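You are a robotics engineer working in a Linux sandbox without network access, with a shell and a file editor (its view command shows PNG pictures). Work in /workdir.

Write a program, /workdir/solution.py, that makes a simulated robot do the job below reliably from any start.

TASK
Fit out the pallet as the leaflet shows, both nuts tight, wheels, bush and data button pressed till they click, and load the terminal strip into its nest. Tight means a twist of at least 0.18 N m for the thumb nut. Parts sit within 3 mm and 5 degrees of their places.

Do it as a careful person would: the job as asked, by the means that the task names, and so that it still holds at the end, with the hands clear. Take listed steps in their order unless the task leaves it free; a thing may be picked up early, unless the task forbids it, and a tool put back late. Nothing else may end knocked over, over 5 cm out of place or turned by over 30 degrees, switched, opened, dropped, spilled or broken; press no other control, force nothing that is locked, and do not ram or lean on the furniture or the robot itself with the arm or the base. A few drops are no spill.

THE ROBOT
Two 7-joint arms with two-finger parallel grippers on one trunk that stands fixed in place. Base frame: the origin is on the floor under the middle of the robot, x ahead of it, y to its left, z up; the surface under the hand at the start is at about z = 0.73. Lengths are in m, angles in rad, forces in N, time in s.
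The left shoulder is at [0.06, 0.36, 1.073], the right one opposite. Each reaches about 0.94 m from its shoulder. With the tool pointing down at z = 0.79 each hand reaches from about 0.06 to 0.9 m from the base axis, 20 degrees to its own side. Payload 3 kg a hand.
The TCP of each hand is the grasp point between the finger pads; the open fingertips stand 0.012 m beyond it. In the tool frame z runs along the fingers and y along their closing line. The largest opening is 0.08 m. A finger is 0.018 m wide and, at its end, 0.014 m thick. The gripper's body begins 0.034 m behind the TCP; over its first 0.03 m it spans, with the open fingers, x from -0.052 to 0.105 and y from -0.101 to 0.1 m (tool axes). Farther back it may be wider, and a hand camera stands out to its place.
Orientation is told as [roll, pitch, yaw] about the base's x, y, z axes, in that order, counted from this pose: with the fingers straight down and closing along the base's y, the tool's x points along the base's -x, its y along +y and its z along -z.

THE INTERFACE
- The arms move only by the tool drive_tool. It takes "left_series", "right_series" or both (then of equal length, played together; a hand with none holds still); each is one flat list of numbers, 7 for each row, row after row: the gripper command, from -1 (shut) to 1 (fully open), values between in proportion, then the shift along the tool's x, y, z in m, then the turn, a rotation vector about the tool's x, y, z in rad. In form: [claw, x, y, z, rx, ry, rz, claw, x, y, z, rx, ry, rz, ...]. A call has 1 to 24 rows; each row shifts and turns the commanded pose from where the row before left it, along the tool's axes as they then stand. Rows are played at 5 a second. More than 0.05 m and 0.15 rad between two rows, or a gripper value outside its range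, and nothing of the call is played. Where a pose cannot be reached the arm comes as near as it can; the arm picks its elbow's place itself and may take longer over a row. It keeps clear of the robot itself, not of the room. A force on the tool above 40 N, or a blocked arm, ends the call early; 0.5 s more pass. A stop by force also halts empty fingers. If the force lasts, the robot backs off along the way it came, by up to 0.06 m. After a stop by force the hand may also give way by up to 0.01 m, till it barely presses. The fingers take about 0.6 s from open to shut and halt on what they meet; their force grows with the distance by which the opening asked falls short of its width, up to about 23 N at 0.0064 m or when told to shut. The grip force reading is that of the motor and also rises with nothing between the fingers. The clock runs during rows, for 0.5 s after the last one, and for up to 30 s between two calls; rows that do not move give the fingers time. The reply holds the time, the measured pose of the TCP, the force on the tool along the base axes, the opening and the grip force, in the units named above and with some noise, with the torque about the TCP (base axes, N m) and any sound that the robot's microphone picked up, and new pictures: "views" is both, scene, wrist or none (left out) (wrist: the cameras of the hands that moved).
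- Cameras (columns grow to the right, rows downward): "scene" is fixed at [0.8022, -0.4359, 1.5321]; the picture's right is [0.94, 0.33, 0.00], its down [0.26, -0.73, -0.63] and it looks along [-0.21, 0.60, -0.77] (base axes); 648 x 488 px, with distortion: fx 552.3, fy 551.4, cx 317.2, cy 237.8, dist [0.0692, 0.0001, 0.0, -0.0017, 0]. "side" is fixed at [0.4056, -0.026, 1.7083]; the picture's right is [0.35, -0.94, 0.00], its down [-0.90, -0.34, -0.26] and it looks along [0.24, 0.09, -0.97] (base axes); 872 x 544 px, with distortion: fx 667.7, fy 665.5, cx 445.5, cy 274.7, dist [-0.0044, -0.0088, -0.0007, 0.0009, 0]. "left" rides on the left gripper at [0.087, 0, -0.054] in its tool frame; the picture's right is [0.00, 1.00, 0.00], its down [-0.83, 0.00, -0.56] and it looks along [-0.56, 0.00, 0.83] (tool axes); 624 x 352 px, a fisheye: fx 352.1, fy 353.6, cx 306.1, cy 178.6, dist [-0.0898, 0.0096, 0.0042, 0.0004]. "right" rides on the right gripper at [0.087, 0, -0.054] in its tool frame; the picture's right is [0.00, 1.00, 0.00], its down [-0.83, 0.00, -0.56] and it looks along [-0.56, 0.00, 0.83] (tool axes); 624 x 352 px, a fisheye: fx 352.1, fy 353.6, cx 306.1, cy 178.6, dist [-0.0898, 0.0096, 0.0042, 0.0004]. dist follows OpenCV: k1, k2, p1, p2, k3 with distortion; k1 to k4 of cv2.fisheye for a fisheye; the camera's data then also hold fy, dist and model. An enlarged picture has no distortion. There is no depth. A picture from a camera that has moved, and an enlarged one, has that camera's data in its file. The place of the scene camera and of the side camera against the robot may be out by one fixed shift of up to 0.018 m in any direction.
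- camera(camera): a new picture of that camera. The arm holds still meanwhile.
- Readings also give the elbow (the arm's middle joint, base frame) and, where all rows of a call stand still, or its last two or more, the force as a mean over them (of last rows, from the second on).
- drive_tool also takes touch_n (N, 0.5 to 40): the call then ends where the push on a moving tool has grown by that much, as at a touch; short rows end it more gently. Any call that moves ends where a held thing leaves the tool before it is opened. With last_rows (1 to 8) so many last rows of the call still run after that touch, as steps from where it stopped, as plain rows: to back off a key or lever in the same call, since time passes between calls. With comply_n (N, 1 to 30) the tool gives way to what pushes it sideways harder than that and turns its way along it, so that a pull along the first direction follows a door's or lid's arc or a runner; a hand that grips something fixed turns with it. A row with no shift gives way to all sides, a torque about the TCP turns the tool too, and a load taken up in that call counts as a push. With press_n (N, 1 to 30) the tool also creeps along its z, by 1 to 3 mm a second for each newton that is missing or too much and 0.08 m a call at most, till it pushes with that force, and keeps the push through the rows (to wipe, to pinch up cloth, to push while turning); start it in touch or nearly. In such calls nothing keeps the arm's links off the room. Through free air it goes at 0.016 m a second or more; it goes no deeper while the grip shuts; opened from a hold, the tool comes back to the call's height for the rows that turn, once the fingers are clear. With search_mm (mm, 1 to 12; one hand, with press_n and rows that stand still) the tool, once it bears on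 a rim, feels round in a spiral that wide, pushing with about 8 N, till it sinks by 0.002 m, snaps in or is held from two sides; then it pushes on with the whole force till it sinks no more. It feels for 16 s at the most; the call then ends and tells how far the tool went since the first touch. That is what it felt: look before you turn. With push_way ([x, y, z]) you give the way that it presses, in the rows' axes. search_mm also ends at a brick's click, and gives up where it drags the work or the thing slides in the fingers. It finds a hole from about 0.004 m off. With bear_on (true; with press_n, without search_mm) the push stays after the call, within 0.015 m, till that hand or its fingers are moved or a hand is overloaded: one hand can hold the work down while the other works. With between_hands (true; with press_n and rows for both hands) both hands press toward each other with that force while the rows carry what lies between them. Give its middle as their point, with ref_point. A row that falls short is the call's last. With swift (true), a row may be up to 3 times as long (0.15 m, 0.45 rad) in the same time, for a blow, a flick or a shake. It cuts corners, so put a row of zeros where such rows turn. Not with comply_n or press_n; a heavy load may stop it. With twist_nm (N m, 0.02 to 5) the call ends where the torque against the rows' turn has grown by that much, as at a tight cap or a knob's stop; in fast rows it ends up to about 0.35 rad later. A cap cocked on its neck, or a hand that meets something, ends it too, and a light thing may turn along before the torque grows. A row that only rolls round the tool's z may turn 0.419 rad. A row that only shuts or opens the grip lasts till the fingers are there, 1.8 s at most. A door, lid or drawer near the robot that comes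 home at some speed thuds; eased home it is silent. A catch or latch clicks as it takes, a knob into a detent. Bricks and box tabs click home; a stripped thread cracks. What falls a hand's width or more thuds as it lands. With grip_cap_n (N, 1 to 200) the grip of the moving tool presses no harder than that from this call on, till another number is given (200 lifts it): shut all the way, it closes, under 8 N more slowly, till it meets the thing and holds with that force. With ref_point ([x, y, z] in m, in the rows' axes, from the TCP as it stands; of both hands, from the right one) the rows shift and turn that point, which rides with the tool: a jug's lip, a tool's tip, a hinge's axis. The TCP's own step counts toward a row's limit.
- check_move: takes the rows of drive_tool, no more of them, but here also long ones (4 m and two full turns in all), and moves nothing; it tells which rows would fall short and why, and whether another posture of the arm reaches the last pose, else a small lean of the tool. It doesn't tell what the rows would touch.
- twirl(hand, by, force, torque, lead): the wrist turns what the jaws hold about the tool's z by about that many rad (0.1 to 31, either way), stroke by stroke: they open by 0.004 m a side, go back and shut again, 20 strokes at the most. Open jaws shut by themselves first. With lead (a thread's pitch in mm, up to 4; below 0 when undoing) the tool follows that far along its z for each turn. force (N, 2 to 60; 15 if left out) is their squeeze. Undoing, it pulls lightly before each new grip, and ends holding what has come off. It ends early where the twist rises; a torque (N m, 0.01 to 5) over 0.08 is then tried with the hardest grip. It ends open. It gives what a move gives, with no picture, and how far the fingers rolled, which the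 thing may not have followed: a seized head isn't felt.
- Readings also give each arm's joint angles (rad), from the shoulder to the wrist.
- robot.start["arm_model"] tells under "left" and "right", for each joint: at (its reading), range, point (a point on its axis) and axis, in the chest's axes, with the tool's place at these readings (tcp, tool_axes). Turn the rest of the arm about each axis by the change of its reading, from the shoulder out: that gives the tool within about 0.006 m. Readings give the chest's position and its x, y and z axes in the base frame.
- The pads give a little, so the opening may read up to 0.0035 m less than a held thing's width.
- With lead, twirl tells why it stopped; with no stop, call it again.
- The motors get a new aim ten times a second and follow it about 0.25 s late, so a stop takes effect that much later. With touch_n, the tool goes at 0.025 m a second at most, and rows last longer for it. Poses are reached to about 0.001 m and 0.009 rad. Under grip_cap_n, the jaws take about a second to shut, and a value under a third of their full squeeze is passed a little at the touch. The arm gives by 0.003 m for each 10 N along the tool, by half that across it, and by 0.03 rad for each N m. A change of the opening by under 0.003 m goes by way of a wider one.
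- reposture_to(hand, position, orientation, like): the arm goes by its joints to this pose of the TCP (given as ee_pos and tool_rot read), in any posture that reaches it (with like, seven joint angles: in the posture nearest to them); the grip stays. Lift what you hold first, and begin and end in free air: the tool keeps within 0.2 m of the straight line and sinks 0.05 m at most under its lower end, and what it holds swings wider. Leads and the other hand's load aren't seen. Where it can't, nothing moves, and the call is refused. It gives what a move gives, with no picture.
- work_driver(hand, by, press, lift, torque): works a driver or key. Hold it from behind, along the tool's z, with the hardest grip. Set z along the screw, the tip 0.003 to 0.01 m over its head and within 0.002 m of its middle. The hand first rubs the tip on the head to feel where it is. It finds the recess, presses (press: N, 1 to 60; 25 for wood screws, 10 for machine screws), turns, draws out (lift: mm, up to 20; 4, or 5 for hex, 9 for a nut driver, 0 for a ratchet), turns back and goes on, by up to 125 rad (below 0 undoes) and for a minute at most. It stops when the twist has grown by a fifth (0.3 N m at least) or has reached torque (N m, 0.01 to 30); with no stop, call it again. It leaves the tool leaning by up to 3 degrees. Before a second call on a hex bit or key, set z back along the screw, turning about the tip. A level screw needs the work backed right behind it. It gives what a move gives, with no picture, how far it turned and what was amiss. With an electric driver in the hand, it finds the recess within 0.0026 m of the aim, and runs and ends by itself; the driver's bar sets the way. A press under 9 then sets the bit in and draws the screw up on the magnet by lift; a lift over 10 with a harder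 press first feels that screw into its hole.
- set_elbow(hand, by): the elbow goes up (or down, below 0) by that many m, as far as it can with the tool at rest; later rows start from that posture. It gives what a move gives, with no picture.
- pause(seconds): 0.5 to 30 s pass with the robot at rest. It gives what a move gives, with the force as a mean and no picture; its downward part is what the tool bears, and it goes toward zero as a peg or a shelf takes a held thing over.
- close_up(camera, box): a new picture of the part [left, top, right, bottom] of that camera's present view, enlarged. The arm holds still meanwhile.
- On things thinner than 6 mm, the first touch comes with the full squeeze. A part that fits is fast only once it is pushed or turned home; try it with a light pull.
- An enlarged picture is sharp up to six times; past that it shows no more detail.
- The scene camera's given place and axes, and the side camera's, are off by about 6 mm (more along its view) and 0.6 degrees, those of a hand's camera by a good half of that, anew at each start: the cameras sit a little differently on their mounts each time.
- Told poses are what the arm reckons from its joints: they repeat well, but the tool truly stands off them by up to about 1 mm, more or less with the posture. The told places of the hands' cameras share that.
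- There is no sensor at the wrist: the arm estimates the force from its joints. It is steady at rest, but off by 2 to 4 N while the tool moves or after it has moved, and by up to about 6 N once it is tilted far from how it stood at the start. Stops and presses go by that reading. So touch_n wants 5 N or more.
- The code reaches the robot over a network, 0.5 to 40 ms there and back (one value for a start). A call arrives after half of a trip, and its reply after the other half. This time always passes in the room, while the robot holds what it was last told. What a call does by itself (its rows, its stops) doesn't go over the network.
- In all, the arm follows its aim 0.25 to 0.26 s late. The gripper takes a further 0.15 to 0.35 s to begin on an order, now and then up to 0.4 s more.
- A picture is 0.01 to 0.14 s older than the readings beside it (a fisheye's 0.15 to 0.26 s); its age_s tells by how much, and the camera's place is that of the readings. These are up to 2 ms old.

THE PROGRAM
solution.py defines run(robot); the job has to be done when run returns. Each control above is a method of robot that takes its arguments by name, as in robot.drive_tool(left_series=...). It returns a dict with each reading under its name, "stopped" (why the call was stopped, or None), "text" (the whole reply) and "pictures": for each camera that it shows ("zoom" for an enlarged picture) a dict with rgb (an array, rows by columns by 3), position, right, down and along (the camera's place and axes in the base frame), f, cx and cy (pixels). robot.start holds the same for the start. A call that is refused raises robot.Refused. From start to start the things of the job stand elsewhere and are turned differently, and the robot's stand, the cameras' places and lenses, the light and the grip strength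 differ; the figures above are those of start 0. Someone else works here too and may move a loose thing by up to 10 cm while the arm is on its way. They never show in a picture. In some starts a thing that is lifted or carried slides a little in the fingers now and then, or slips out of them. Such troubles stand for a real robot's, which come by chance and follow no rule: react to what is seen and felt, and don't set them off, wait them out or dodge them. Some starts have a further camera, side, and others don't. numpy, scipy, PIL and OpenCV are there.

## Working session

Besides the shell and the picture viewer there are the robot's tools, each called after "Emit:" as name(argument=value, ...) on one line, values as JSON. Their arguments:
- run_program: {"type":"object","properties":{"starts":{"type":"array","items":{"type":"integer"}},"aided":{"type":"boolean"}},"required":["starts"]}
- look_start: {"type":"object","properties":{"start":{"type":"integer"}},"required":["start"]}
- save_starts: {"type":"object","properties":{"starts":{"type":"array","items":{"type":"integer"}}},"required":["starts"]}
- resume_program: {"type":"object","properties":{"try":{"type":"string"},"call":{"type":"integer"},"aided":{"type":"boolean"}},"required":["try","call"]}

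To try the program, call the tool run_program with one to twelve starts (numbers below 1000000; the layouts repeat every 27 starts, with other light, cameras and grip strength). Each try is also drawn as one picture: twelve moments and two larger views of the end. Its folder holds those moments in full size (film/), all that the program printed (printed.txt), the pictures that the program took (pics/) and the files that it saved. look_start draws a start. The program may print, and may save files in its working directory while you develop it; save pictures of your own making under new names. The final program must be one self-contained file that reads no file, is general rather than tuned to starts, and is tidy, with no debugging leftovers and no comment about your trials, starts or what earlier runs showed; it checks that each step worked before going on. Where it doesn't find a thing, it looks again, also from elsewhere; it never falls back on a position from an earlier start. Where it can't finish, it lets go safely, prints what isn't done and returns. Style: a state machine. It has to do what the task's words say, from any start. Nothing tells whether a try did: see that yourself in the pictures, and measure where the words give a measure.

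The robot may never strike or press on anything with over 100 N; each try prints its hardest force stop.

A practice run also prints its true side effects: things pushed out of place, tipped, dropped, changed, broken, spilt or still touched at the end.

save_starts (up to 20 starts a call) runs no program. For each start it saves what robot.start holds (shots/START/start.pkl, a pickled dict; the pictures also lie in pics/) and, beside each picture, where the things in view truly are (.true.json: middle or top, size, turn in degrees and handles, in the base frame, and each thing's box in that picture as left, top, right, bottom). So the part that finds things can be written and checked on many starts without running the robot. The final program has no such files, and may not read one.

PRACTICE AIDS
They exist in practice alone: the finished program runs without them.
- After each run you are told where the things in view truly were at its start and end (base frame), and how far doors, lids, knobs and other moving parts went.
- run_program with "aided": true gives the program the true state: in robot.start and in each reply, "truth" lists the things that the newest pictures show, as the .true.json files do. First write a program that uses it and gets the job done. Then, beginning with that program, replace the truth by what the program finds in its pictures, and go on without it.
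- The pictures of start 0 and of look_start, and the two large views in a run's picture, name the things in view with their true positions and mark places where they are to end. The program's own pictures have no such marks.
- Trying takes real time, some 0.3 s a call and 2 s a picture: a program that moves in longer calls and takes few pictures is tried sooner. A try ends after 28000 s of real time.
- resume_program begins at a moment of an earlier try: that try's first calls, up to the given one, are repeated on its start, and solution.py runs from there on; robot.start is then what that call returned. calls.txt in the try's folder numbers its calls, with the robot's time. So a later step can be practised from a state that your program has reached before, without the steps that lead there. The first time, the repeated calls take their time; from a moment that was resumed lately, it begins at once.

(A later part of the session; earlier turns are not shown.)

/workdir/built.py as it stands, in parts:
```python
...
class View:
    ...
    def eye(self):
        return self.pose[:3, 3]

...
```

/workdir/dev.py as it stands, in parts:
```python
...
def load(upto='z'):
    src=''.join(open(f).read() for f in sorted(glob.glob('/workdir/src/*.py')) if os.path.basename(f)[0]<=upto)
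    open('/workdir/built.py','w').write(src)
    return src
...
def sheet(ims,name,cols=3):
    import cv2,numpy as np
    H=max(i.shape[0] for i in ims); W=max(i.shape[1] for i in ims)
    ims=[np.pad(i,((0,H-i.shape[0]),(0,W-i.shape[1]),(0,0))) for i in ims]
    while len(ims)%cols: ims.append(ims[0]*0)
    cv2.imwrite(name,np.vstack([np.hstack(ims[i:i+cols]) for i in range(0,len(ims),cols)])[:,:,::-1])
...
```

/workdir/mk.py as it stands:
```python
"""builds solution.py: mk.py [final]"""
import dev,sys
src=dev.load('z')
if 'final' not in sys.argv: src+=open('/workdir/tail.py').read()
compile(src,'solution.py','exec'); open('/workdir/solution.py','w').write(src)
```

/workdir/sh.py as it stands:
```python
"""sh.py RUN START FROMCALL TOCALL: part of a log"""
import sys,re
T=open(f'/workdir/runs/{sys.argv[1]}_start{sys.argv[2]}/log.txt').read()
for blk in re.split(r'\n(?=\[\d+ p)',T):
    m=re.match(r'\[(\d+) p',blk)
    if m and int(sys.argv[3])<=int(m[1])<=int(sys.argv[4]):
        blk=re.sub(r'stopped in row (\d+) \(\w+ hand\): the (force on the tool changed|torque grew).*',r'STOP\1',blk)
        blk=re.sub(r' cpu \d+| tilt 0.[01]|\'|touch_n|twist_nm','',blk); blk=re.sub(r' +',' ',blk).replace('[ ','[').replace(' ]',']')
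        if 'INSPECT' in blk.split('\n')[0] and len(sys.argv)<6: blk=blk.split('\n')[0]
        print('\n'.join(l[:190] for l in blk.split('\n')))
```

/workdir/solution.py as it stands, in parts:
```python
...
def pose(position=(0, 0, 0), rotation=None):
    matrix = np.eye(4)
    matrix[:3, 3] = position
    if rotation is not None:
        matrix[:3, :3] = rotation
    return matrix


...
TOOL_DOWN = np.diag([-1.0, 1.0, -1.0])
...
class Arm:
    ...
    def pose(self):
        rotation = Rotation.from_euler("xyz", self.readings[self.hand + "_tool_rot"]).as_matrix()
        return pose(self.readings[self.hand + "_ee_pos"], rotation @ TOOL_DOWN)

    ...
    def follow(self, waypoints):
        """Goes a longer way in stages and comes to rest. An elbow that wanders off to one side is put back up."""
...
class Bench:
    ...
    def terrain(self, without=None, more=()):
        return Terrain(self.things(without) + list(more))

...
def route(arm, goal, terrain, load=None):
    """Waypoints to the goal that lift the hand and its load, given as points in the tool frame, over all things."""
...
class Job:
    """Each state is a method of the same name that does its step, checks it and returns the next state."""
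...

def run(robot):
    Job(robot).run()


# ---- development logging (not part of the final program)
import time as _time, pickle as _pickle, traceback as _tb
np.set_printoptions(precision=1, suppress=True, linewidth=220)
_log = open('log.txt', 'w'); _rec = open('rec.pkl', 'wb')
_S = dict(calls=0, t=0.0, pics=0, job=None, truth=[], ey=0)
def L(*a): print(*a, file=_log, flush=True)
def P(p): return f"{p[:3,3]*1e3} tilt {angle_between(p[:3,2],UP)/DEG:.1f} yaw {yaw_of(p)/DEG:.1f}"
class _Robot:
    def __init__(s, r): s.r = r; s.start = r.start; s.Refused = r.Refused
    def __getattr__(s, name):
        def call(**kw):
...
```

View /workdir/runs/026_start20/film/08_273s.png

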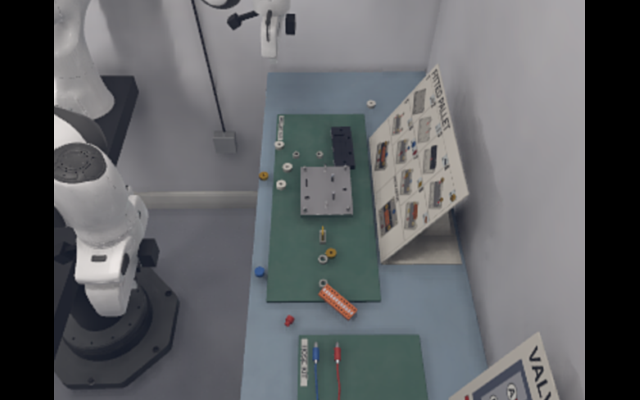

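View /workdir/runs/026_start23/film.png

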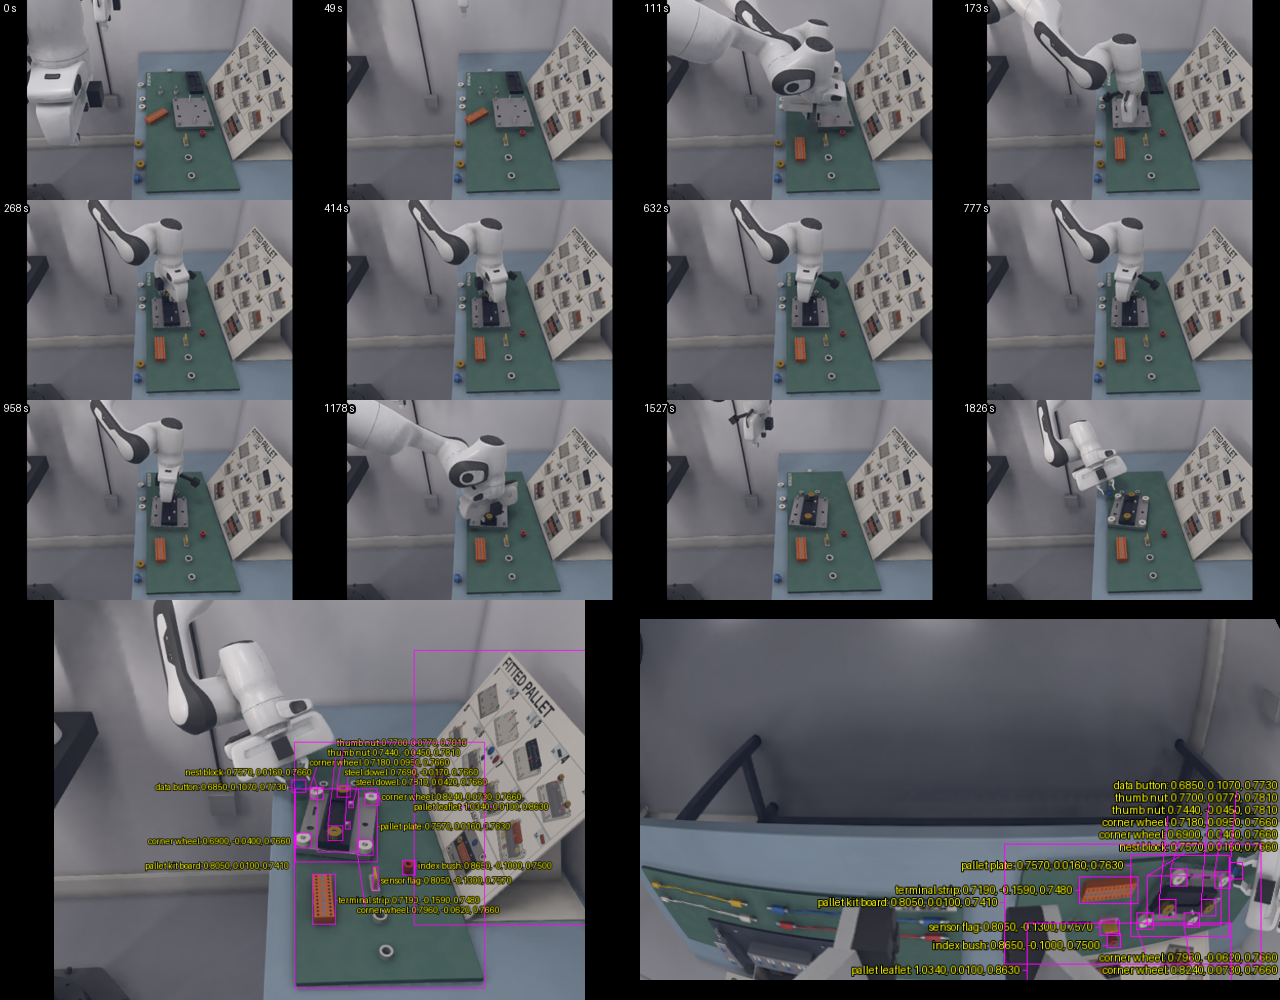

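```bash
cd /workdir && ls runs/026_start23/film; python -c "
from PIL import Image
import glob
a=Image.open(sorted(glob.glob('runs/026_start23/film/*'))[-1]); print(a.size)
b=Image.open(sorted(glob.glob('runs/026_start23/film/*'))[-2])
W=Image.new('RGB',(a.width*2,a.height)); W.paste(a,(0,0)); W.paste(b,(a.width,0)); W.save('v/m.png')
"; python sh.py 026 23 1262 1275 | head -30; python sh.py 026 23 1355 1368 | head -40; cat dev.py | head -60
```

```text
00_0s.png
01_49s.png
02_111s.png
03_173s.png
04_268s.png
05_414s.png
06_632s.png
07_777s.png
08_958s.png
09_1178s.png
10_1527s.png
11_1826s.png
(640, 400)
[1266 p123] 1669s CHECK
 p124 measure_pallet: [756.3 17.2 757.1] yaw -12.3 0.91
 p124 measure_seated: wheel 0.92 [-0.1 0. -0.1] [-0.2 -1.1 0.]
[1267 p124] 1669s CHOOSE
 wheel [783.6 326.5 742.4] tilt 33.9 yaw 178.0 left -> (-54, -69) cost 4.1 w 26.0 play 5 lean 24/10
[1267 p124] 1669s APPROACH
 [1269] ELBOW left [35.2 39.3 121.6] -> [35.1 37.1 122.1]
 [1270] l {} [779.9 320.5 801.7] F[-0.3 -0.8 0.8] Tz 0.14 op 35.6 the left forearm leant on something, up to 50 N | stopped in row 5 (left hand): the arm was blocked (forearm on something ou
 MISHAP the left arm was stopped in row 5 (left hand): the arm was blocked (forearm on something outside); the commanded pose is now the measured one
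[1270 p124] 1676s RECOVER
[1272 p124] 1680s INSPECT
[1356 p152] 1795s CHOOSE
 data button [645.1 -257.6 741.8] tilt 90.0 yaw -102.4 left -> spot [699.3 233.8 754.1] yaw -150.0 cost 22.5 w 24.0 play 5 lean 45/45
[1356 p152] 1795s APPROACH
 p153 identify: data button 0.64 [644.6 -257.6 741.8] tilt 90.0 yaw -102.6 from [645.1 -257.6]
 p153 look_again: 0.64 [-0.4 -0. 0.1] [-0. -0. -0.2]
[1358 p153] 1799s GRASP
 [1360] l {: 9} [630.6 -254.7 745.8] F[-2.3 -2. 0.7] Tz 0.12 op 34.7 
[1362 p153] 1806s CARRY
 [1364] ELBOW left [26.8 12.9 117.3] -> [27.2 13.9 118.8]
 [1366] ELBOW left [35.2 35.2 122.] -> [35.1 35.1 122.]
 [1367] l {} [683.5 136.3 792.3] F[-4. -3.2 1.4] Tz 0.25 op 22.4 the left forearm leant on something, up to 115 N | hardest press of base, trunk or arm so far: 63 N | stopped in row 4 (left 
 MISHAP the left arm was stopped in row 4 (left hand): the arm was blocked (forearm on something outside); the commanded pose is now the measured one
[1367 p153] 1815s RECOVER
[1367 p153] 1815s CARRY
 [1368] l {} [683.8 123.5 790.8] F[-2.8 -1.5 -0.1] Tz 0.08 op 22.4 the left forearm leant on something, up to 57 N | hardest press of base, trunk or arm so far: 63 N | stopped in row 2 (left
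 MISHAP the left arm was stopped in row 2 (left hand): the arm was blocked; the commanded pose is now the measured one
[1368 p153] 1816s RECOVER
[1368 p153] 1816s CARRY
 [1369] l {} [686. 139.7 791.7] F[-3.6 -2.1 -1.6] Tz 0.29 op 22.4 the left forearm leant on something, up to 73 N | hardest press of base, trunk or arm so far: 63 N | stopped in row 3 (left 
 MISHAP the left arm was stopped in row 3 (left hand): the arm was blocked (forearm on something outside); the commanded pose is now the measured one
"""development helpers: loads the src parts into one namespace"""
import glob,os
def load(upto='z'):
    src=''.join(open(f).read() for f in sorted(glob.glob('/workdir/src/*.py')) if os.path.basename(f)[0]<=upto)
    open('/workdir/built.py','w').write(src)
    return src
def overlay(view,items,scale=1,gain=1.4):
    import cv2,numpy as np
    im=cv2.convertScaleAbs(cv2.resize(view.rgb,None,fx=scale,fy=scale,interpolation=cv2.INTER_CUBIC),alpha=gain)
    cols=[(255,0,255),(0,255,255),(255,255,0),(0,255,0)]
    for k,(shape,where) in enumerate(items):
        _,px,_=view.edge_samples(shape,where)
        for u in (px+.5)*scale-.5: cv2.circle(im,tuple(np.round(u*16).astype(int).tolist()),12,cols[k%4],-1,cv2.LINE_AA,4)
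    return im
def sheet(ims,name,cols=3):
    import cv2,numpy as np
    H=max(i.shape[0] for i in ims); W=max(i.shape[1] for i in ims)
    ims=[np.pad(i,((0,H-i.shape[0]),(0,W-i.shape[1]),(0,0))) for i in ims]
    while len(ims)%cols: ims.append(ims[0]*0)
    cv2.imwrite(name,np.vstack([np.hstack(ims[i:i+cols]) for i in range(0,len(ims),cols)])[:,:,::-1])
if __name__=='__main__': load()
```

View /workdir/v/m.png

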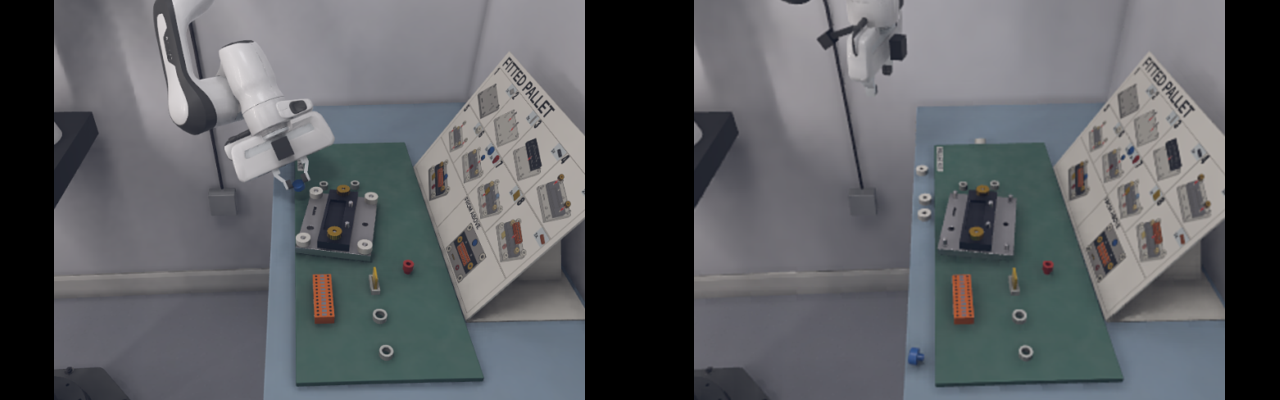

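```bash
cd /workdir && ls shots | tr '\n' ' '; ls shots/20/pics shots/23/pics; python -c "
from PIL import Image
import glob
fs=[f for s in (20,23,0,1,2,5) for f in sorted(glob.glob(f'shots/{s}/pics/*s*.png')) if 'scene' in f or 'side' in f][:9]
print(fs)
W=Image.new('RGB',(650*3,490*3))
for i,f in enumerate(fs):
    a=Image.open(f); a.thumbnail((650,490)); W.paste(a,(650*(i%3),490*(i//3)))
W.save('v/m.png')
"
```

```text
0 1 10 1001 11 12 13 14 15 16 17 18 19 2 20 21 22 23 24 25 26 27 28 29 3 30 4 5 52344 54 6 7 777777 8 81 9 shots/20/pics:
000_left.json
000_left.png
000_left.true.json
000_right.json
000_right.png
000_right.true.json
000_scene.json
000_scene.png
000_scene.true.json
000_side.json
000_side.png
000_side.true.json

shots/23/pics:
000_left.json
000_left.png
000_left.true.json
000_right.json
000_right.png
000_right.true.json
000_scene.json
000_scene.png
000_scene.true.json
000_side.json
000_side.png
000_side.true.json
['shots/20/pics/000_scene.png', 'shots/20/pics/000_side.png', 'shots/23/pics/000_scene.png', 'shots/23/pics/000_side.png', 'shots/0/pics/000_scene.png', 'shots/0/pics/000_side.png', 'shots/1/pics/000_scene.png', 'shots/1/pics/000_side.png', 'shots/2/pics/000_scene.png']
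```

View /workdir/v/m.png

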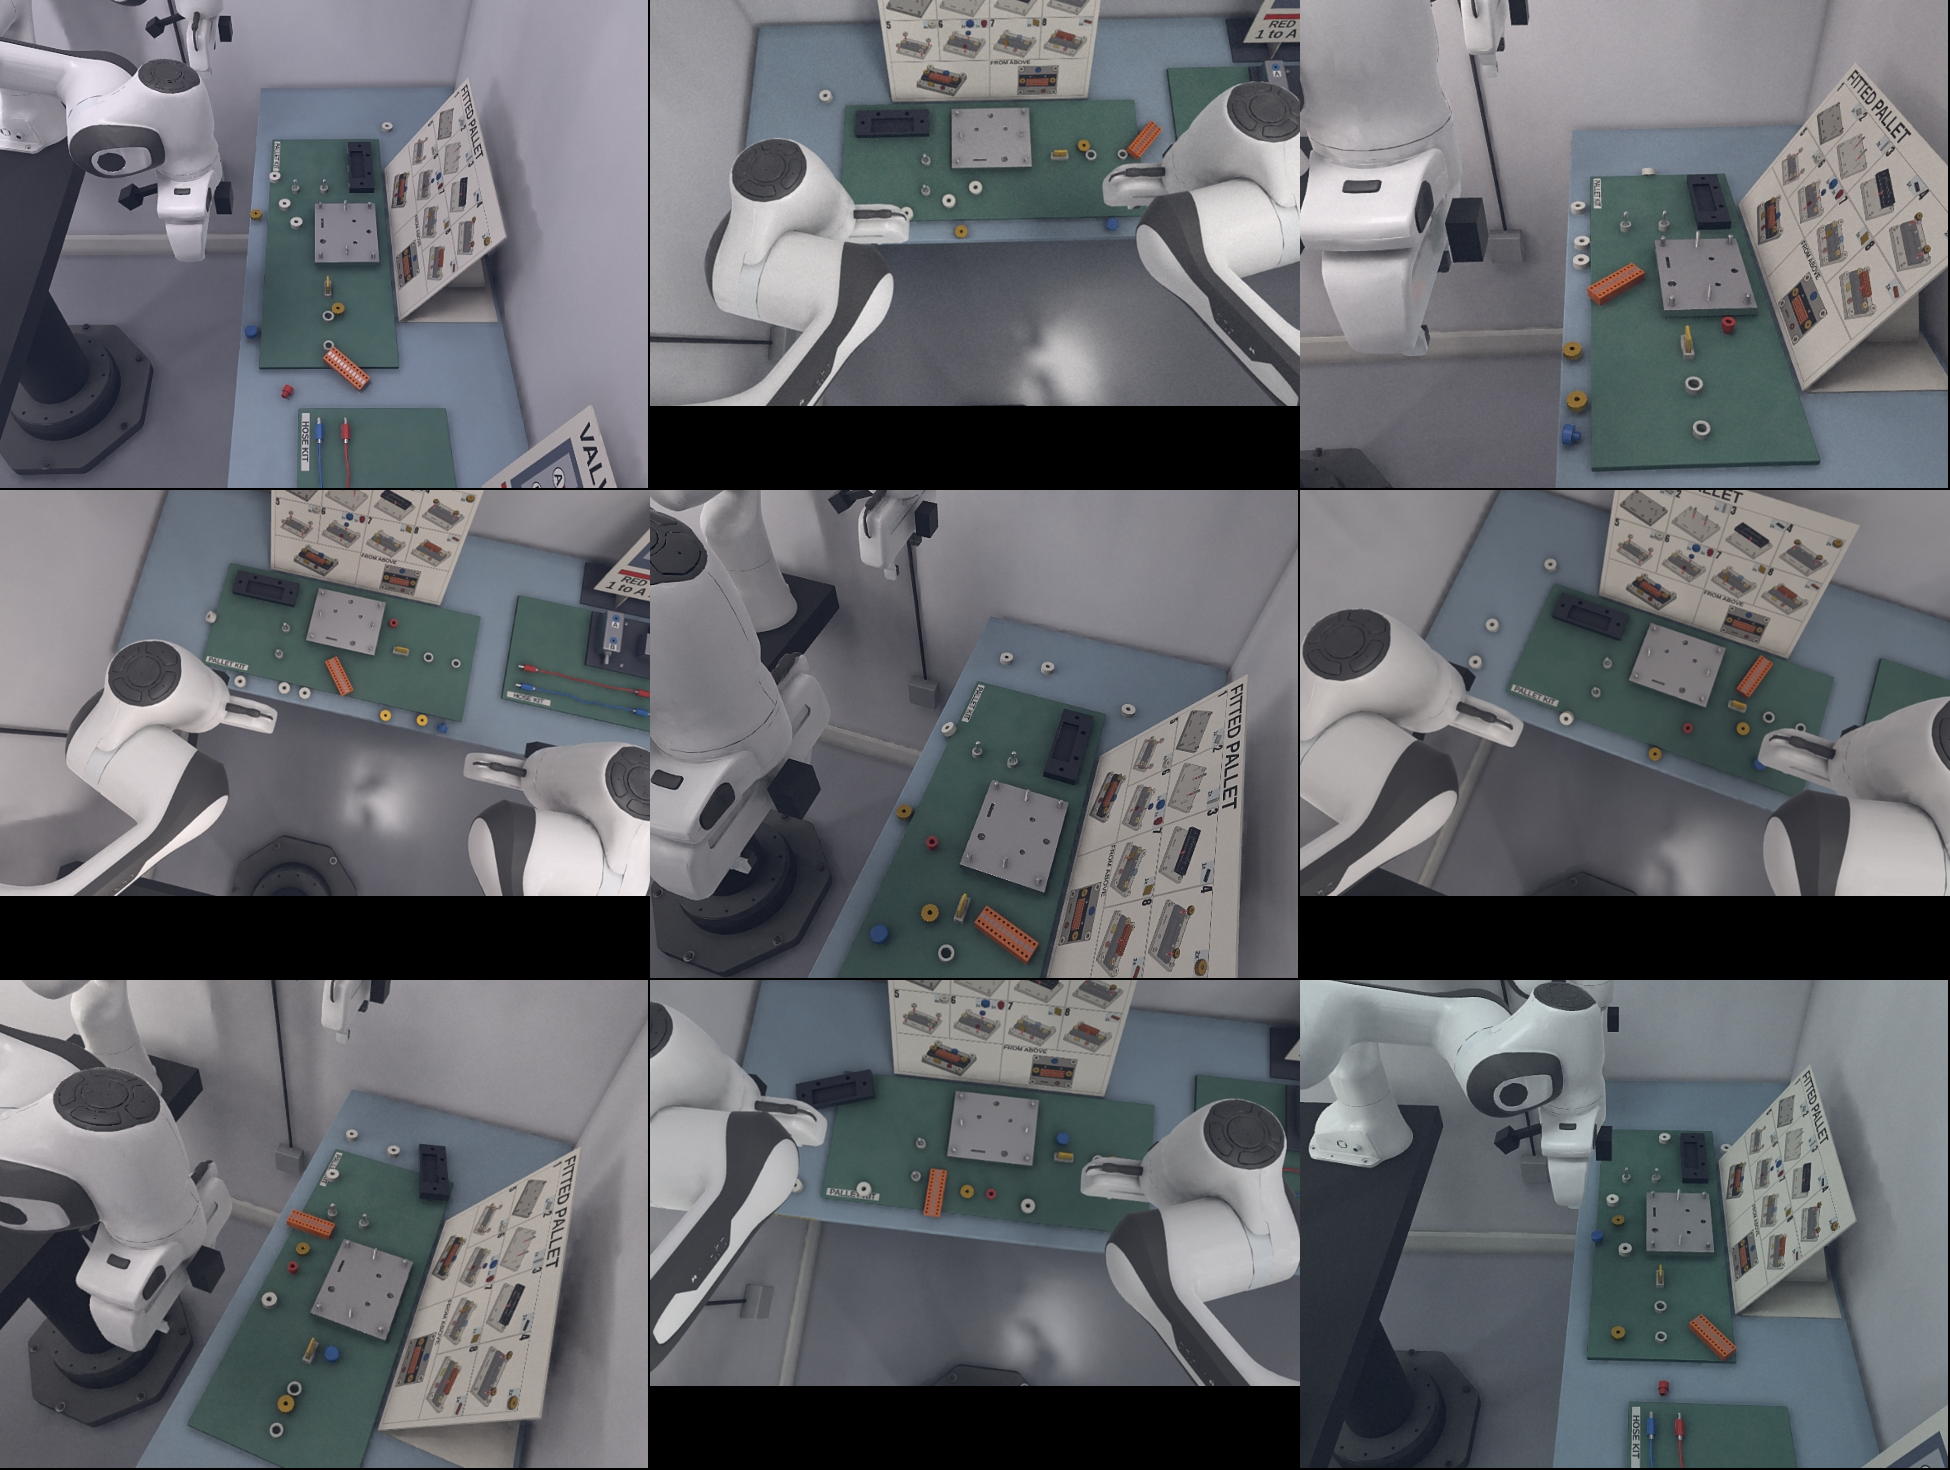

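```bash
cd /workdir && python mk.py final && python - <<'E'
s=open('solution.py').read()
s=s[:s.index('def run(robot):')]+'''
def run(robot):
    import pickle
    job=Job(robot); L,R=job.arms
    L.follow(route(L,pose((0.36,0.25,0.80),TOOL_DOWN),job.bench.terrain()))
    out=[]
    for p in ((0.42,-0.2,1.15),(0.42,-0.05,1.3),(0.6,-0.05,1.25),(0.3,-0.1,1.3)):
        try:
            r=robot.reposture_to(hand='right',position=list(p),orientation=[1.5,0,0])
            r=robot.camera(camera='right'); out.append(r['pictures']['right'])
            print(r['right_ee_pos'],r['right_tool_rot'])
        except robot.Refused as e: print(e)
    pickle.dump(out,open('pics.pkl','wb'))
'''
open('solution.py','w').write(s)
E
```

```text
(no output)
```

Emit:
run_program(starts=[20])

```text
start 20: the program crashed; ended at 6 s after 4 calls; force stops 0; side effects: none; picture: runs/027_start20/film.png
truly, at the start (base frame, m): steel dowel middle [0.68, 0.145, 0.758], turned -90.0 degrees; steel dowel middle [0.745, 0.145, 0.758], turned -90.0 degrees; nest block middle [0.83, 0.215, 0.748], turned -90.0 degrees; sensor flag middle [0.75, -0.13, 0.757], turned -90.0 degrees; terminal strip middle [0.781, -0.308, 0.747], turned -41.0 degrees; corner wheel middle [0.903, 0.364, 0.736], turned -173.0 degrees; corner wheel middle [0.657, 0.098, 0.746], turned 170.0 degrees; corner wheel middle [0.632, 0.183, 0.746], turned 66.0 degrees; corner wheel middle [0.684, 0.044, 0.746], turned -169.0 degrees; thumb nut middle [0.594, 0.074, 0.738], turned 58.0 degrees; thumb nut middle [0.769, -0.181, 0.747], turned 47.0 degrees; index bush middle [0.673, -0.349, 0.739], turned 152.0 degrees; data button middle [0.602, -0.227, 0.74], turned 151.0 degrees; blue hose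 plug middle [0.732, -0.424, 0.747], turned -112.0 degrees; red hose plug middle [0.777, -0.424, 0.747], turned -112.0 degrees; pallet kit board middle [0.75, 0.01, 0.741], turned -90.0 degrees
truly, at the end (base frame, m): steel dowel middle [0.68, 0.145, 0.758], turned -90.0 degrees; steel dowel middle [0.745, 0.145, 0.758], turned -90.0 degrees; nest block middle [0.83, 0.215, 0.748], turned -90.0 degrees; sensor flag middle [0.75, -0.13, 0.757], turned -90.0 degrees; terminal strip middle [0.781, -0.308, 0.747], turned -41.0 degrees; corner wheel middle [0.903, 0.364, 0.736], turned -173.0 degrees; corner wheel middle [0.657, 0.098, 0.746], turned 170.0 degrees; corner wheel middle [0.632, 0.183, 0.746], turned 66.0 degrees; corner wheel middle [0.684, 0.044, 0.746], turned -169.0 degrees; thumb nut middle [0.594, 0.074, 0.738], turned 58.0 degrees; thumb nut middle [0.769, -0.181, 0.747], turned 47.0 degrees; index bush middle [0.673, -0.349, 0.739], turned 152.0 degrees; data button middle [0.602, -0.227, 0.74], turned 151.0 degrees
Traceback (most recent call last):
  File "solution.py", line 1953, in run
    print(r['right_ee_pos'],r['right_tool_rot'])
          ~^^^^^^^^^^^^^^^^
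KeyError: 'right_ee_pos'
```

```bash
cd /workdir && sed -i "/print(r\['right_ee_pos'\]/d" solution.py
```

```text
(no output)
```

Emit:
run_program(starts=[20])

```text
start 20: the program ran to its end; ended at 11 s after 10 calls; force stops 0; side effects: none; picture: runs/028_start20/film.png
truly, at the start (base frame, m): steel dowel middle [0.68, 0.145, 0.758], turned -90.0 degrees; steel dowel middle [0.745, 0.145, 0.758], turned -90.0 degrees; nest block middle [0.83, 0.215, 0.748], turned -90.0 degrees; sensor flag middle [0.75, -0.13, 0.757], turned -90.0 degrees; terminal strip middle [0.781, -0.308, 0.747], turned -41.0 degrees; corner wheel middle [0.903, 0.364, 0.736], turned -173.0 degrees; corner wheel middle [0.657, 0.098, 0.746], turned 170.0 degrees; corner wheel middle [0.632, 0.183, 0.746], turned 66.0 degrees; corner wheel middle [0.684, 0.044, 0.746], turned -169.0 degrees; thumb nut middle [0.594, 0.074, 0.738], turned 58.0 degrees; thumb nut middle [0.769, -0.181, 0.747], turned 47.0 degrees; index bush middle [0.673, -0.349, 0.739], turned 152.0 degrees; data button middle [0.602, -0.227, 0.74], turned 151.0 degrees; blue hose plug middle [0.732, -0.424, 0.747], turned -112.0 degrees; red hose plug middle [0.777, -0.424, 0.747], turned -112.0 degrees; pallet kit board middle [0.75, 0.01, 0.741], turned -90.0 degrees
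truly, at the end (base frame, m): steel dowel middle [0.68, 0.145, 0.758], turned -90.0 degrees; steel dowel middle [0.745, 0.145, 0.758], turned -90.0 degrees; nest block middle [0.83, 0.215, 0.748], turned -90.0 degrees; sensor flag middle [0.75, -0.13, 0.757], turned -90.0 degrees; terminal strip middle [0.781, -0.308, 0.747], turned -41.0 degrees; corner wheel middle [0.903, 0.364, 0.736], turned -173.0 degrees; corner wheel middle [0.657, 0.098, 0.746], turned 170.0 degrees; corner wheel middle [0.632, 0.183, 0.746], turned 66.0 degrees; corner wheel middle [0.684, 0.044, 0.746], turned -169.0 degrees; thumb nut middle [0.594, 0.074, 0.738], turned 58.0 degrees; thumb nut middle [0.769, -0.181, 0.747], turned 47.0 degrees; index bush middle [0.673, -0.349, 0.739], turned 152.0 degrees; data button middle [0.602, -0.227, 0.74], turned 151.0 degrees
```

```bash
cd /workdir && python -c "
import pickle,dev,cv2
P=pickle.load(open('runs/028_start20/pics.pkl','rb'))
for p in P: print({k:v for k,v in p.items() if k!='rgb'})
dev.sheet([p['rgb'] for p in P],'v/m.png',2)
"
```

```text
{'position': array([ 0.3334, -0.2529,  1.154 ]), 'right': array([0.0015, 0.0688, 0.9976]), 'down': array([ 0.8245, -0.5646,  0.0378]), 'along': array([ 0.5658,  0.8225, -0.0575]), 'f': 352.1, 'cx': 306.1, 'cy': 178.6, 'fy': 353.6, 'dist': array([-0.0898,  0.0096,  0.0042,  0.0004]), 'model': 'fisheye', 'age_s': 0.164}
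{'position': array([ 0.334 , -0.1031,  1.3043]), 'right': array([6.000e-04, 7.050e-02, 9.975e-01]), 'down': array([ 0.8274, -0.5603,  0.0391]), 'along': array([ 0.5617,  0.8253, -0.0587]), 'f': 352.1, 'cx': 306.1, 'cy': 178.6, 'fy': 353.6, 'dist': array([-0.0898,  0.0096,  0.0042,  0.0004]), 'model': 'fisheye', 'age_s': 0.185}
{'position': array([ 0.5135, -0.1028,  1.2538]), 'right': array([-0.0014,  0.0703,  0.9975]), 'down': array([ 0.8259, -0.5623,  0.0408]), 'along': array([ 0.5637,  0.824 , -0.0573]), 'f': 352.1, 'cx': 306.1, 'cy': 178.6, 'fy': 353.6, 'dist': array([-0.0898,  0.0096,  0.0042,  0.0004]), 'model': 'fisheye', 'age_s': 0.19}
{'position': array([ 0.2135, -0.1535,  1.3037]), 'right': array([-4.000e-04,  6.970e-02,  9.976e-01]), 'down': array([ 0.8258, -0.5624,  0.0397]), 'along': array([ 0.5639,  0.8238, -0.0574]), 'f': 352.1, 'cx': 306.1, 'cy': 178.6, 'fy': 353.6, 'dist': array([-0.0898,  0.0096,  0.0042,  0.0004]), 'model': 'fisheye', 'age_s': 0.161}
```

View /workdir/v/m.png

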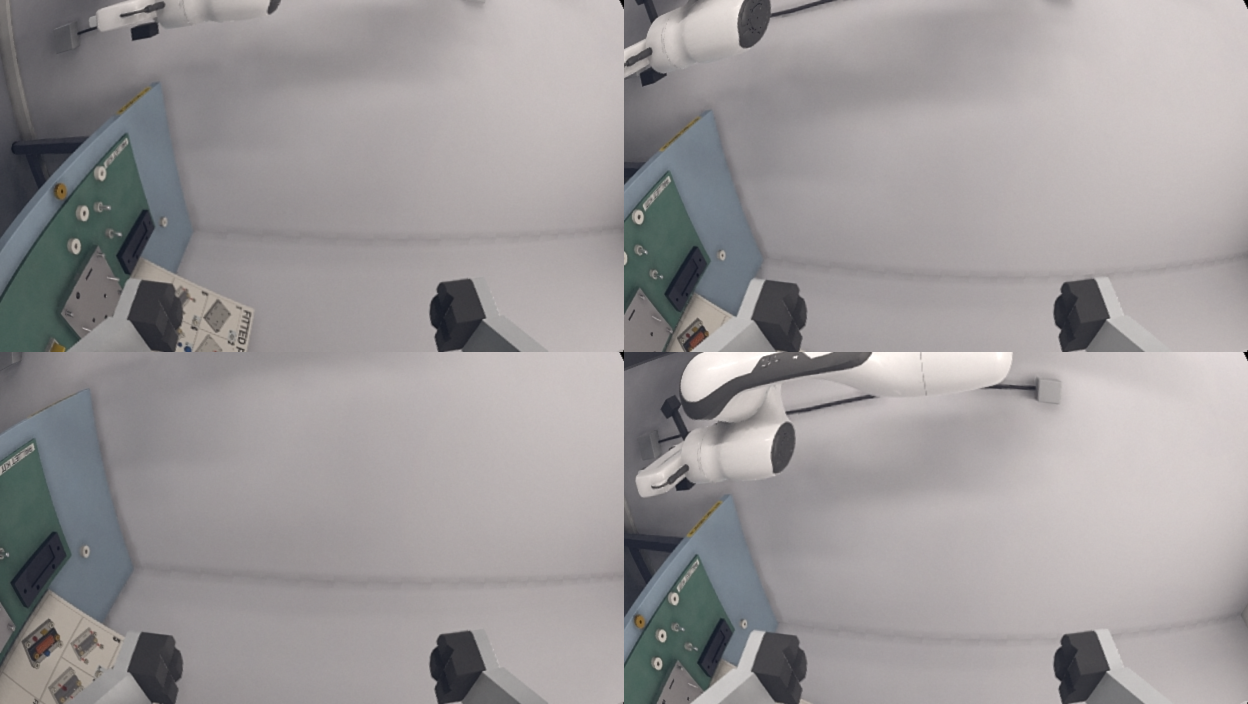

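```bash
cd /workdir && cat src/a_geometry.py && sed -n 1,200p src/c_vision.py
```

```text
import itertools
import math
import re
from dataclasses import dataclass
from enum import Enum, auto
from functools import cache, cached_property

import cv2
import numpy as np
from scipy.ndimage import gaussian_filter1d
from scipy.optimize import linear_sum_assignment
from scipy.spatial.transform import Rotation

MM = 0.001
DEG = math.pi / 180
UP = np.array([0.0, 0.0, 1.0])
HANDS = ("left", "right")


# ---------------------------------------------------------------- rigid poses

def turn(vector):
    """Rotation matrix of a rotation vector."""
    return cv2.Rodrigues(np.asarray(vector, float))[0]


def turn_vector(rotation):
    return Rotation.from_matrix(rotation).as_rotvec()


def about_x(angle):
    return turn([angle, 0, 0])


def about_y(angle):
    return turn([0, angle, 0])


def about_z(angle):
    return turn([0, 0, angle])


def pose(position=(0, 0, 0), rotation=None):
    matrix = np.eye(4)
    matrix[:3, 3] = position
    if rotation is not None:
        matrix[:3, :3] = rotation
    return matrix


def inverse(p):
    return pose(-p[:3, :3].T @ p[:3, 3], p[:3, :3].T)


def apply(p, points):
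    return np.asarray(points) @ p[:3, :3].T + p[:3, 3]


def shifted(p, vector):
    return pose(p[:3, 3] + vector, p[:3, :3])


def raised(p, height):
    return shifted(p, height * UP)


def unit(vector):
    return vector / (np.linalg.norm(vector, axis=-1, keepdims=True) + 1e-12)


def square_to(vector, axis):
    """The part of the vector that is square to a unit axis."""
    return vector - (vector * axis).sum(-1, keepdims=True) * axis


def wrap(angle):
    return (angle + math.pi) % (2 * math.pi) - math.pi


def yaw_of(p):
    return math.atan2(p[1, 0], p[0, 0])


def angle_between(a, b):
    return math.acos(np.clip(unit(a) @ unit(b), -1, 1))


def swing(a, b):
    """Smallest rotation that takes direction a to direction b."""
    axis = np.cross(a, b)
    if np.linalg.norm(axis) < 1e-9:
        axis = np.cross(a, [1, 0, 0] if abs(a[0]) < 0.9 else [0, 1, 0])
    return turn(unit(axis) * angle_between(a, b))


def distance(p, q):
    return float(np.linalg.norm(p[:3, 3] - q[:3, 3]))


TOOL_DOWN = np.diag([-1.0, 1.0, -1.0])


def tool_rotation(yaw, lean=0.0):
    """Fingers down, turned by yaw; a positive lean tips the hand toward its camera's side."""
    return about_z(yaw) @ about_y(-lean) @ TOOL_DOWN


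# ---------------------------------------------------------------- pictures and model fitting

class View:
    """A picture with its camera, and the things known to stand in front of others in it."""

    def __init__(self, picture, correction=None):
        self.picture = picture
        self.rgb = picture["rgb"]
        axes = np.column_stack([picture[key] for key in ("right", "down", "along")])
        self.told = pose(picture["position"], Rotation.from_matrix(axes).as_matrix())
        self.pose = self.told if correction is None else self.told @ correction
        self.focal = np.array([picture["f"], picture.get("fy", picture["f"])])
        self.centre = np.array([picture["cx"], picture["cy"]])
        self.size = np.array(self.rgb.shape[1::-1])
        self.lens = picture["dist"] if picture.get("model") == "fisheye" else None
        self.log = np.log(cv2.GaussianBlur(self.rgb.astype(np.float32), (0, 0), 0.7) + 12)
        self.screens = []
        self.edge_maps = {}

    @property
    def eye(self):
        return self.pose[:3, 3]

    def project(self, points):
        return pixels_of(apply(inverse(self.pose), np.atleast_2d(points)), self.focal, self.centre, self.lens)

    def ray(self, pixel):
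        flat = (np.asarray(pixel) - self.centre) / self.focal
        if self.lens is not None:
            flat = cv2.fisheye.undistortPoints(flat.reshape(1, 1, 2), np.eye(3), np.array(self.lens))[0, 0]
        return unit(self.pose[:3, :3] @ np.append(flat, 1))

    def on_level(self, pixel, height):
        ray = self.ray(pixel)
        return self.eye + ray * (height - self.eye[2]) / ray[2]

    def pixel_size(self, point):
        return np.linalg.norm(point - self.eye) / self.focal[0]

    def shows(self, points):
        """Which points are inside the picture and not behind a known thing."""
        pixels = self.project(points)
        shown = (pixels > 3).all(1) & (pixels < self.size - 4).all(1)
        for shape, where in self.screens:
            back = inverse(where)
            shown &= ~shape.hides(apply(back, points), apply(back, self.eye), 0.4 * MM)
        return shown

    def edge_samples(self, shape, where):
        """The part's edges in view: their points in space, their pixels and their normals there."""
        points, tangents = shape.seen_edges(apply(inverse(where), self.eye))
        points, tangents = apply(where, points), tangents @ where[:3, :3].T
        shown = self.shows(points)
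        points, tangents = points[shown], tangents[shown]
        pixels = self.project(points)
        along = unit(self.project(points + 0.1 * MM * tangents) - pixels)
        return points, pixels, np.c_[-along[:, 1], along[:, 0]]

    def slopes_across(self, pixels, normals, reach, blur):
        """Colour change per pixel along each normal, at the returned offsets."""
        step = max(0.5, blur / 2)
        count = math.ceil((reach + 2 * blur + 1) / step)
        offsets = np.arange(-count, count + 1) * step
        line = pixels[:, None] + normals[:, None] * offsets[:, None]
        along = np.c_[normals[:, 1], -normals[:, 0]][:, None]
        profile = sum(cv2.remap(self.log, (line + side * along).astype(np.float32), None, cv2.INTER_LINEAR,
                                borderMode=cv2.BORDER_REPLICATE) for side in (-3, -1.5, 0, 1.5, 3)) / 5
        slope = gaussian_filter1d(profile, blur / step, axis=1, order=1) / step
        return offsets, np.linalg.norm(slope, axis=2)

    def nearest_edges(self, pixels, normals, reach):
        """For each pixel the offset of the best edge within reach, and that edge's clearness."""
        blur = max(0.8, reach / 8)
        offsets, slope = self.slopes_across(pixels, normals, reach, blur)
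        inner = slope[:, 1:-1]
        peak = (inner >= slope[:, 2:]) & (inner >= slope[:, :-2]) & (np.abs(offsets[1:-1]) <= reach)
        best = np.argmax(peak * inner * np.exp(-(offsets[1:-1] / reach) ** 2), 1)
        rows = np.arange(len(pixels))
        before, top, after = (slope[rows, best + k] for k in range(3))
        fine = np.clip((before - after) / np.minimum(2 * (before - 2 * top + after), -1e-9), -0.5, 0.5)
        contrast = top * math.hypot(blur, 1.1)
        clearness = peak[rows, best] * np.clip((contrast - 0.025) / 0.045, 0, 1)
        return offsets[best + 1] + fine * (offsets[1] - offsets[0]), clearness

    def edge_map(self, blur):
        """For eight directions of an edge's normal, how clear such an edge is at each pixel."""
        if blur not in self.edge_maps:
            smooth = cv2.GaussianBlur(self.log, (0, 0), blur)
            across, down = (cv2.Sobel(smooth, cv2.CV_32F, *order, ksize=1) / 2 for order in ((1, 0), (0, 1)))
            slopes = [np.linalg.norm(across * math.cos(a) + down * math.sin(a), axis=2) for a in np.arange(8) * math.pi / 8]
            contrast = np.array(slopes) * math.hypot(blur, 1.1)
            self.edge_maps[blur] = contrast / (contrast + 0.06)
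        return self.edge_maps[blur]

    def best_shift(self, shape, where, reach):
        """The pose, moved across the line of sight by up to reach, where its edges show best."""
        _, pixels, normals = self.edge_samples(shape, where)
        size = self.pixel_size(where[:3, 3])
        step = max(1, round(0.5 * MM / size))
        steps = np.arange(-int(reach / size / step), int(reach / size / step) + 1) * step
        shifts = np.stack(np.meshgrid(steps, steps), -1).reshape(-1, 2)
        spots = np.clip(pixels[::2].round().astype(int) + shifts[:, None], 0, self.size - 1)
        directions = (np.arctan2(normals[::2, 1], normals[::2, 0]) * 8 / math.pi).round().astype(int) % 8
        best = shifts[self.edge_map(step)[directions, spots[..., 1], spots[..., 0]].sum(1).argmax()]
        origin = self.project(where[:3, 3])[0]
        return shifted(where, (self.ray(origin + best) - self.ray(origin)) * np.linalg.norm(where[:3, 3] - self.eye))


def pixels_of(local, focal, centre, lens):
    """Pixels of points given in a camera's frame; lens holds a fisheye's coefficients."""
    if lens is None:
        return local[:, :2] / np.maximum(local[:, 2:], 1e-3) * focal + centre
    radius = np.linalg.norm(local[:, :2], axis=1) + 1e-12
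    angle = np.arctan2(radius, local[:, 2])
    bent = angle * (1 + sum(k * angle ** (2 * i + 2) for i, k in enumerate(lens)))
    return local[:, :2] * (bent / radius)[:, None] * focal + centre


def edge_equations(view, shape, where, reach):
    """Linearised edge errors in m: their points, their gradients in space, their values, weights."""
    points, pixels, normals = view.edge_samples(shape, where)
    if len(points) == 0:
        return points, points, np.zeros(0), np.zeros(0)
    size = view.pixel_size(where[:3, 3])
    offsets, clearness = view.nearest_edges(pixels, normals, max(reach / size, 2))
    gradient = np.stack([((view.project(points + 1e-5 * axis) - pixels) * normals).sum(1) / 1e-5
                         for axis in np.eye(3)], 1)
    return points, gradient * size, offsets * size, clearness


def robust_solve(rows, errors, weights, scale, prior_rows, prior_errors):
    """Least squares that discounts errors beyond scale; the prior's rows are in standard deviations."""
    step = np.zeros(rows.shape[1])
    for widen in (3, 2, 1, 1):
        weight = weights / (1 + ((errors - rows @ step) / (scale * widen)) ** 2) / (3 * scale) ** 2
        normal = (rows.T * weight) @ rows + prior_rows.T @ prior_rows
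        step = np.linalg.solve(normal, (rows.T * weight) @ errors + prior_rows.T @ prior_errors)
    return step


def nudged(where, step):
    return pose(where[:3, 3] + step[:3], turn(step[3:]) @ where[:3, :3])


def difference(a, b):
    """Shift and turn, along the base axes, from pose b to pose a."""
    return np.r_[a[:3, 3] - b[:3, 3], turn_vector(a[:3, :3] @ b[:3, :3].T)]


def fit(shape, start, views, slack, reaches=(2, 1.2, 0.7, 0.4), axes=None, prior=None):
    """Refines a pose by the part's edges. slack is how far (mm, degrees) it may differ from the prior
    along and about the axes. Returns the pose and the share of its edges that were found."""
    prior = start if prior is None else prior
    axes = np.eye(3) if axes is None else axes
    prior_rows = np.kron(np.eye(2), axes.T) / (np.array(slack) * np.repeat([MM, DEG], 3))[:, None]
    where = start
    for reach in np.array(reaches) * MM:
        points, gradient, errors, weights = (
            np.concatenate(part) for part in zip(*(edge_equations(v, shape, where, reach) for v in views)))
        if weights.sum() < 8:
            return where, 0.0
        rows = np.c_[gradient, np.cross(points - where[:3, 3], gradient)]
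        pull = prior_rows @ difference(prior, where)
        where = nudged(where, robust_solve(rows, errors, weights, reach / 4, prior_rows, pull))
    return where, agreement(shape, where, views)


def agreement(shape, where, views):
    """The share of the part's edges that the pictures show where they should be."""
    found, total = 0.0, 0
    for view in views:
        tolerance = max(shape.roughness, 0.9 * view.pixel_size(where[:3, 3]))
        _, _, errors, clearness = edge_equations(view, shape, where, 1.5 * tolerance)
        found += (clearness * (np.abs(errors) < tolerance)).sum()
        total += len(errors)
    return found / max(total, 20)


def calibrate(views, shape, start):
    """How a hand's camera truly sits, from pictures of one still part: (correction, part's pose)."""
    correction, where = np.eye(4), start
    spread = np.r_[[5 * MM] * 3, [0.6 * DEG] * 3, [30 * MM] * 2, 0.4 * MM, [0.1 * DEG] * 2, 10 * DEG]
    for reach in np.array([8, 5, 3, 2, 1.2, 0.8, 0.6, 0.6]) * MM:
        blocks = []
        for view in views:
            view.pose = view.told @ correction
            points, gradient, errors, weights = edge_equations(view, shape, where, reach)
            local, slope = apply(inverse(view.pose), points), gradient @ view.pose[:3, :3]
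            blocks.append(np.c_[-slope, -np.cross(local, slope), gradient,
                                np.cross(points - where[:3, 3], gradient), errors, weights])
        table = np.vstack(blocks)
        pull = np.r_[difference(np.eye(4), correction), difference(start, where)] / spread
        step = robust_solve(table[:, :12], table[:, 12], table[:, 13], reach / 3, np.diag(1 / spread), pull)
        correction = correction @ pose(step[:3], turn(step[3:6]))
        where = nudged(where, step[6:])
    for view in views:
        view.pose = view.told @ correction
    return correction, where
```

```bash
cd /workdir && cat > tri.py <<'E'
import pickle,cv2,numpy as np,json
np.set_printoptions(precision=3,suppress=True)
P=pickle.load(open('runs/028_start20/pics.pkl','rb'))
def ray(p,u):
    K=np.array([[p['f'],0,p['cx']],[0,p.get('fy',p['f']),p['cy']],[0,0,1]])
    if p.get('model')=='fisheye': n=cv2.fisheye.undistortPoints(np.array([[u]],float),K,np.array(p['dist'],float))[0,0]
    else: n=cv2.undistortPoints(np.array([[u]],float),K,np.array(p['dist'],float))[0,0]
    d=n[0]*np.array(p['right'])+n[1]*np.array(p['down'])+np.array(p['along']); return np.array(p['position']),d/np.linalg.norm(d)
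def tri(obs):
    A=np.zeros((3,3));b=np.zeros(3)
    for p,u in obs:
        o,d=ray(p,u); M=np.eye(3)-np.outer(d,d); A+=M;b+=M@o
    return np.linalg.solve(A,b)
def onz(p,u,z): o,d=ray(p,u); return o+d*(z-o[2])/d[2]
def ony(p,u,y): o,d=ray(p,u); return o+d*(y-o[1])/d[1]
print('table corner front-left',onz(P[0],(158,82),.73),onz(P[1],(710-624,111),.73),onz(P[2],(88,389-352),.73))
print('table back-left',onz(P[0],(192,232),.73),onz(P[1],(764-624,259),.73),onz(P[2],(134,568-352),.73))
print('lower box',tri([(P[0],(65,38)),(P[3],(645-624,444-352))]))
S=pickle.load(open('shots/20/start.pkl','rb'))['pictures']
print('side: floor line',onz(S['side'],((783-650)*872/650,380*872/650),0.0), onz(S['side'],((770-650)*872/650,345*872/650),0.1))
print('upper box at y', [ony(P[3],(1048-624,391-352),y) for y in (.5,.55,.6)])
print('lower box at y', [ony(P[0],(65,38),y) for y in (.5,.55,.6)])
print('conduit',tri([(P[3],(1020-624,387-352)),(P[1],(1020-624,-30))]))
import glob
M=pickle.load(open('shots/20/start.pkl','rb'))['arm_model']
for h in M: print(h,{k:np.array(v).round(3).tolist() for k,v in M[h].items()})
E
python tri.py; grep -h "elbow y" runs/026_*/printed.txt
```

```text
table corner front-left [0.578 0.502 0.73 ] [0.584 0.515 0.73 ] [0.586 0.517 0.73 ]
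table back-left [1.084 0.511 0.73 ] [1.097 0.529 0.73 ] [1.092 0.525 0.73 ]
lower box [0.4   0.506 0.413]
side: floor line [0.324 0.667 0.   ] [0.426 0.68  0.1  ]
upper box at y [array([0.329, 0.5  , 1.484]), array([0.337, 0.55 , 1.497]), array([0.346, 0.6  , 1.511])]
lower box at y [array([0.406, 0.5  , 0.423]), array([0.41 , 0.55 , 0.375]), array([0.415, 0.6  , 0.326])]
conduit [0.317 0.443 1.41 ]
t 661 calls 441 mishaps 1 cpu 38 elbow y 0.40
t 627 calls 413 mishaps 0 cpu 29 elbow y 0.41
t 755 calls 488 mishaps 2 cpu 49 elbow y 0.43
t 692 calls 437 mishaps 1 cpu 38 elbow y 0.41
t 529 calls 397 mishaps 15 cpu 164 elbow y 0.43
t 668 calls 416 mishaps 0 cpu 33 elbow y 0.45
t 792 calls 498 mishaps 1 cpu 48 elbow y 0.46
t 1826 calls 1376 mishaps 15 cpu 94 elbow y 0.43
t 718 calls 456 mishaps 1 cpu 55 elbow y 0.42
t 660 calls 428 mishaps 0 cpu 36 elbow y 0.40Traceback (most recent call last):
  File "/workdir/tri.py", line 26, in <module>
    for h in M: print(h,{k:np.array(v).round(3).tolist() for k,v in M[h].items()})
                           ~~~~~~~~~~~~~~~~~^^^
numpy._core._exceptions._UFuncOutputCastingError: Cannot cast ufunc 'multiply' output from dtype('float64') to dtype('bool') with casting rule 'same_kind'
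```

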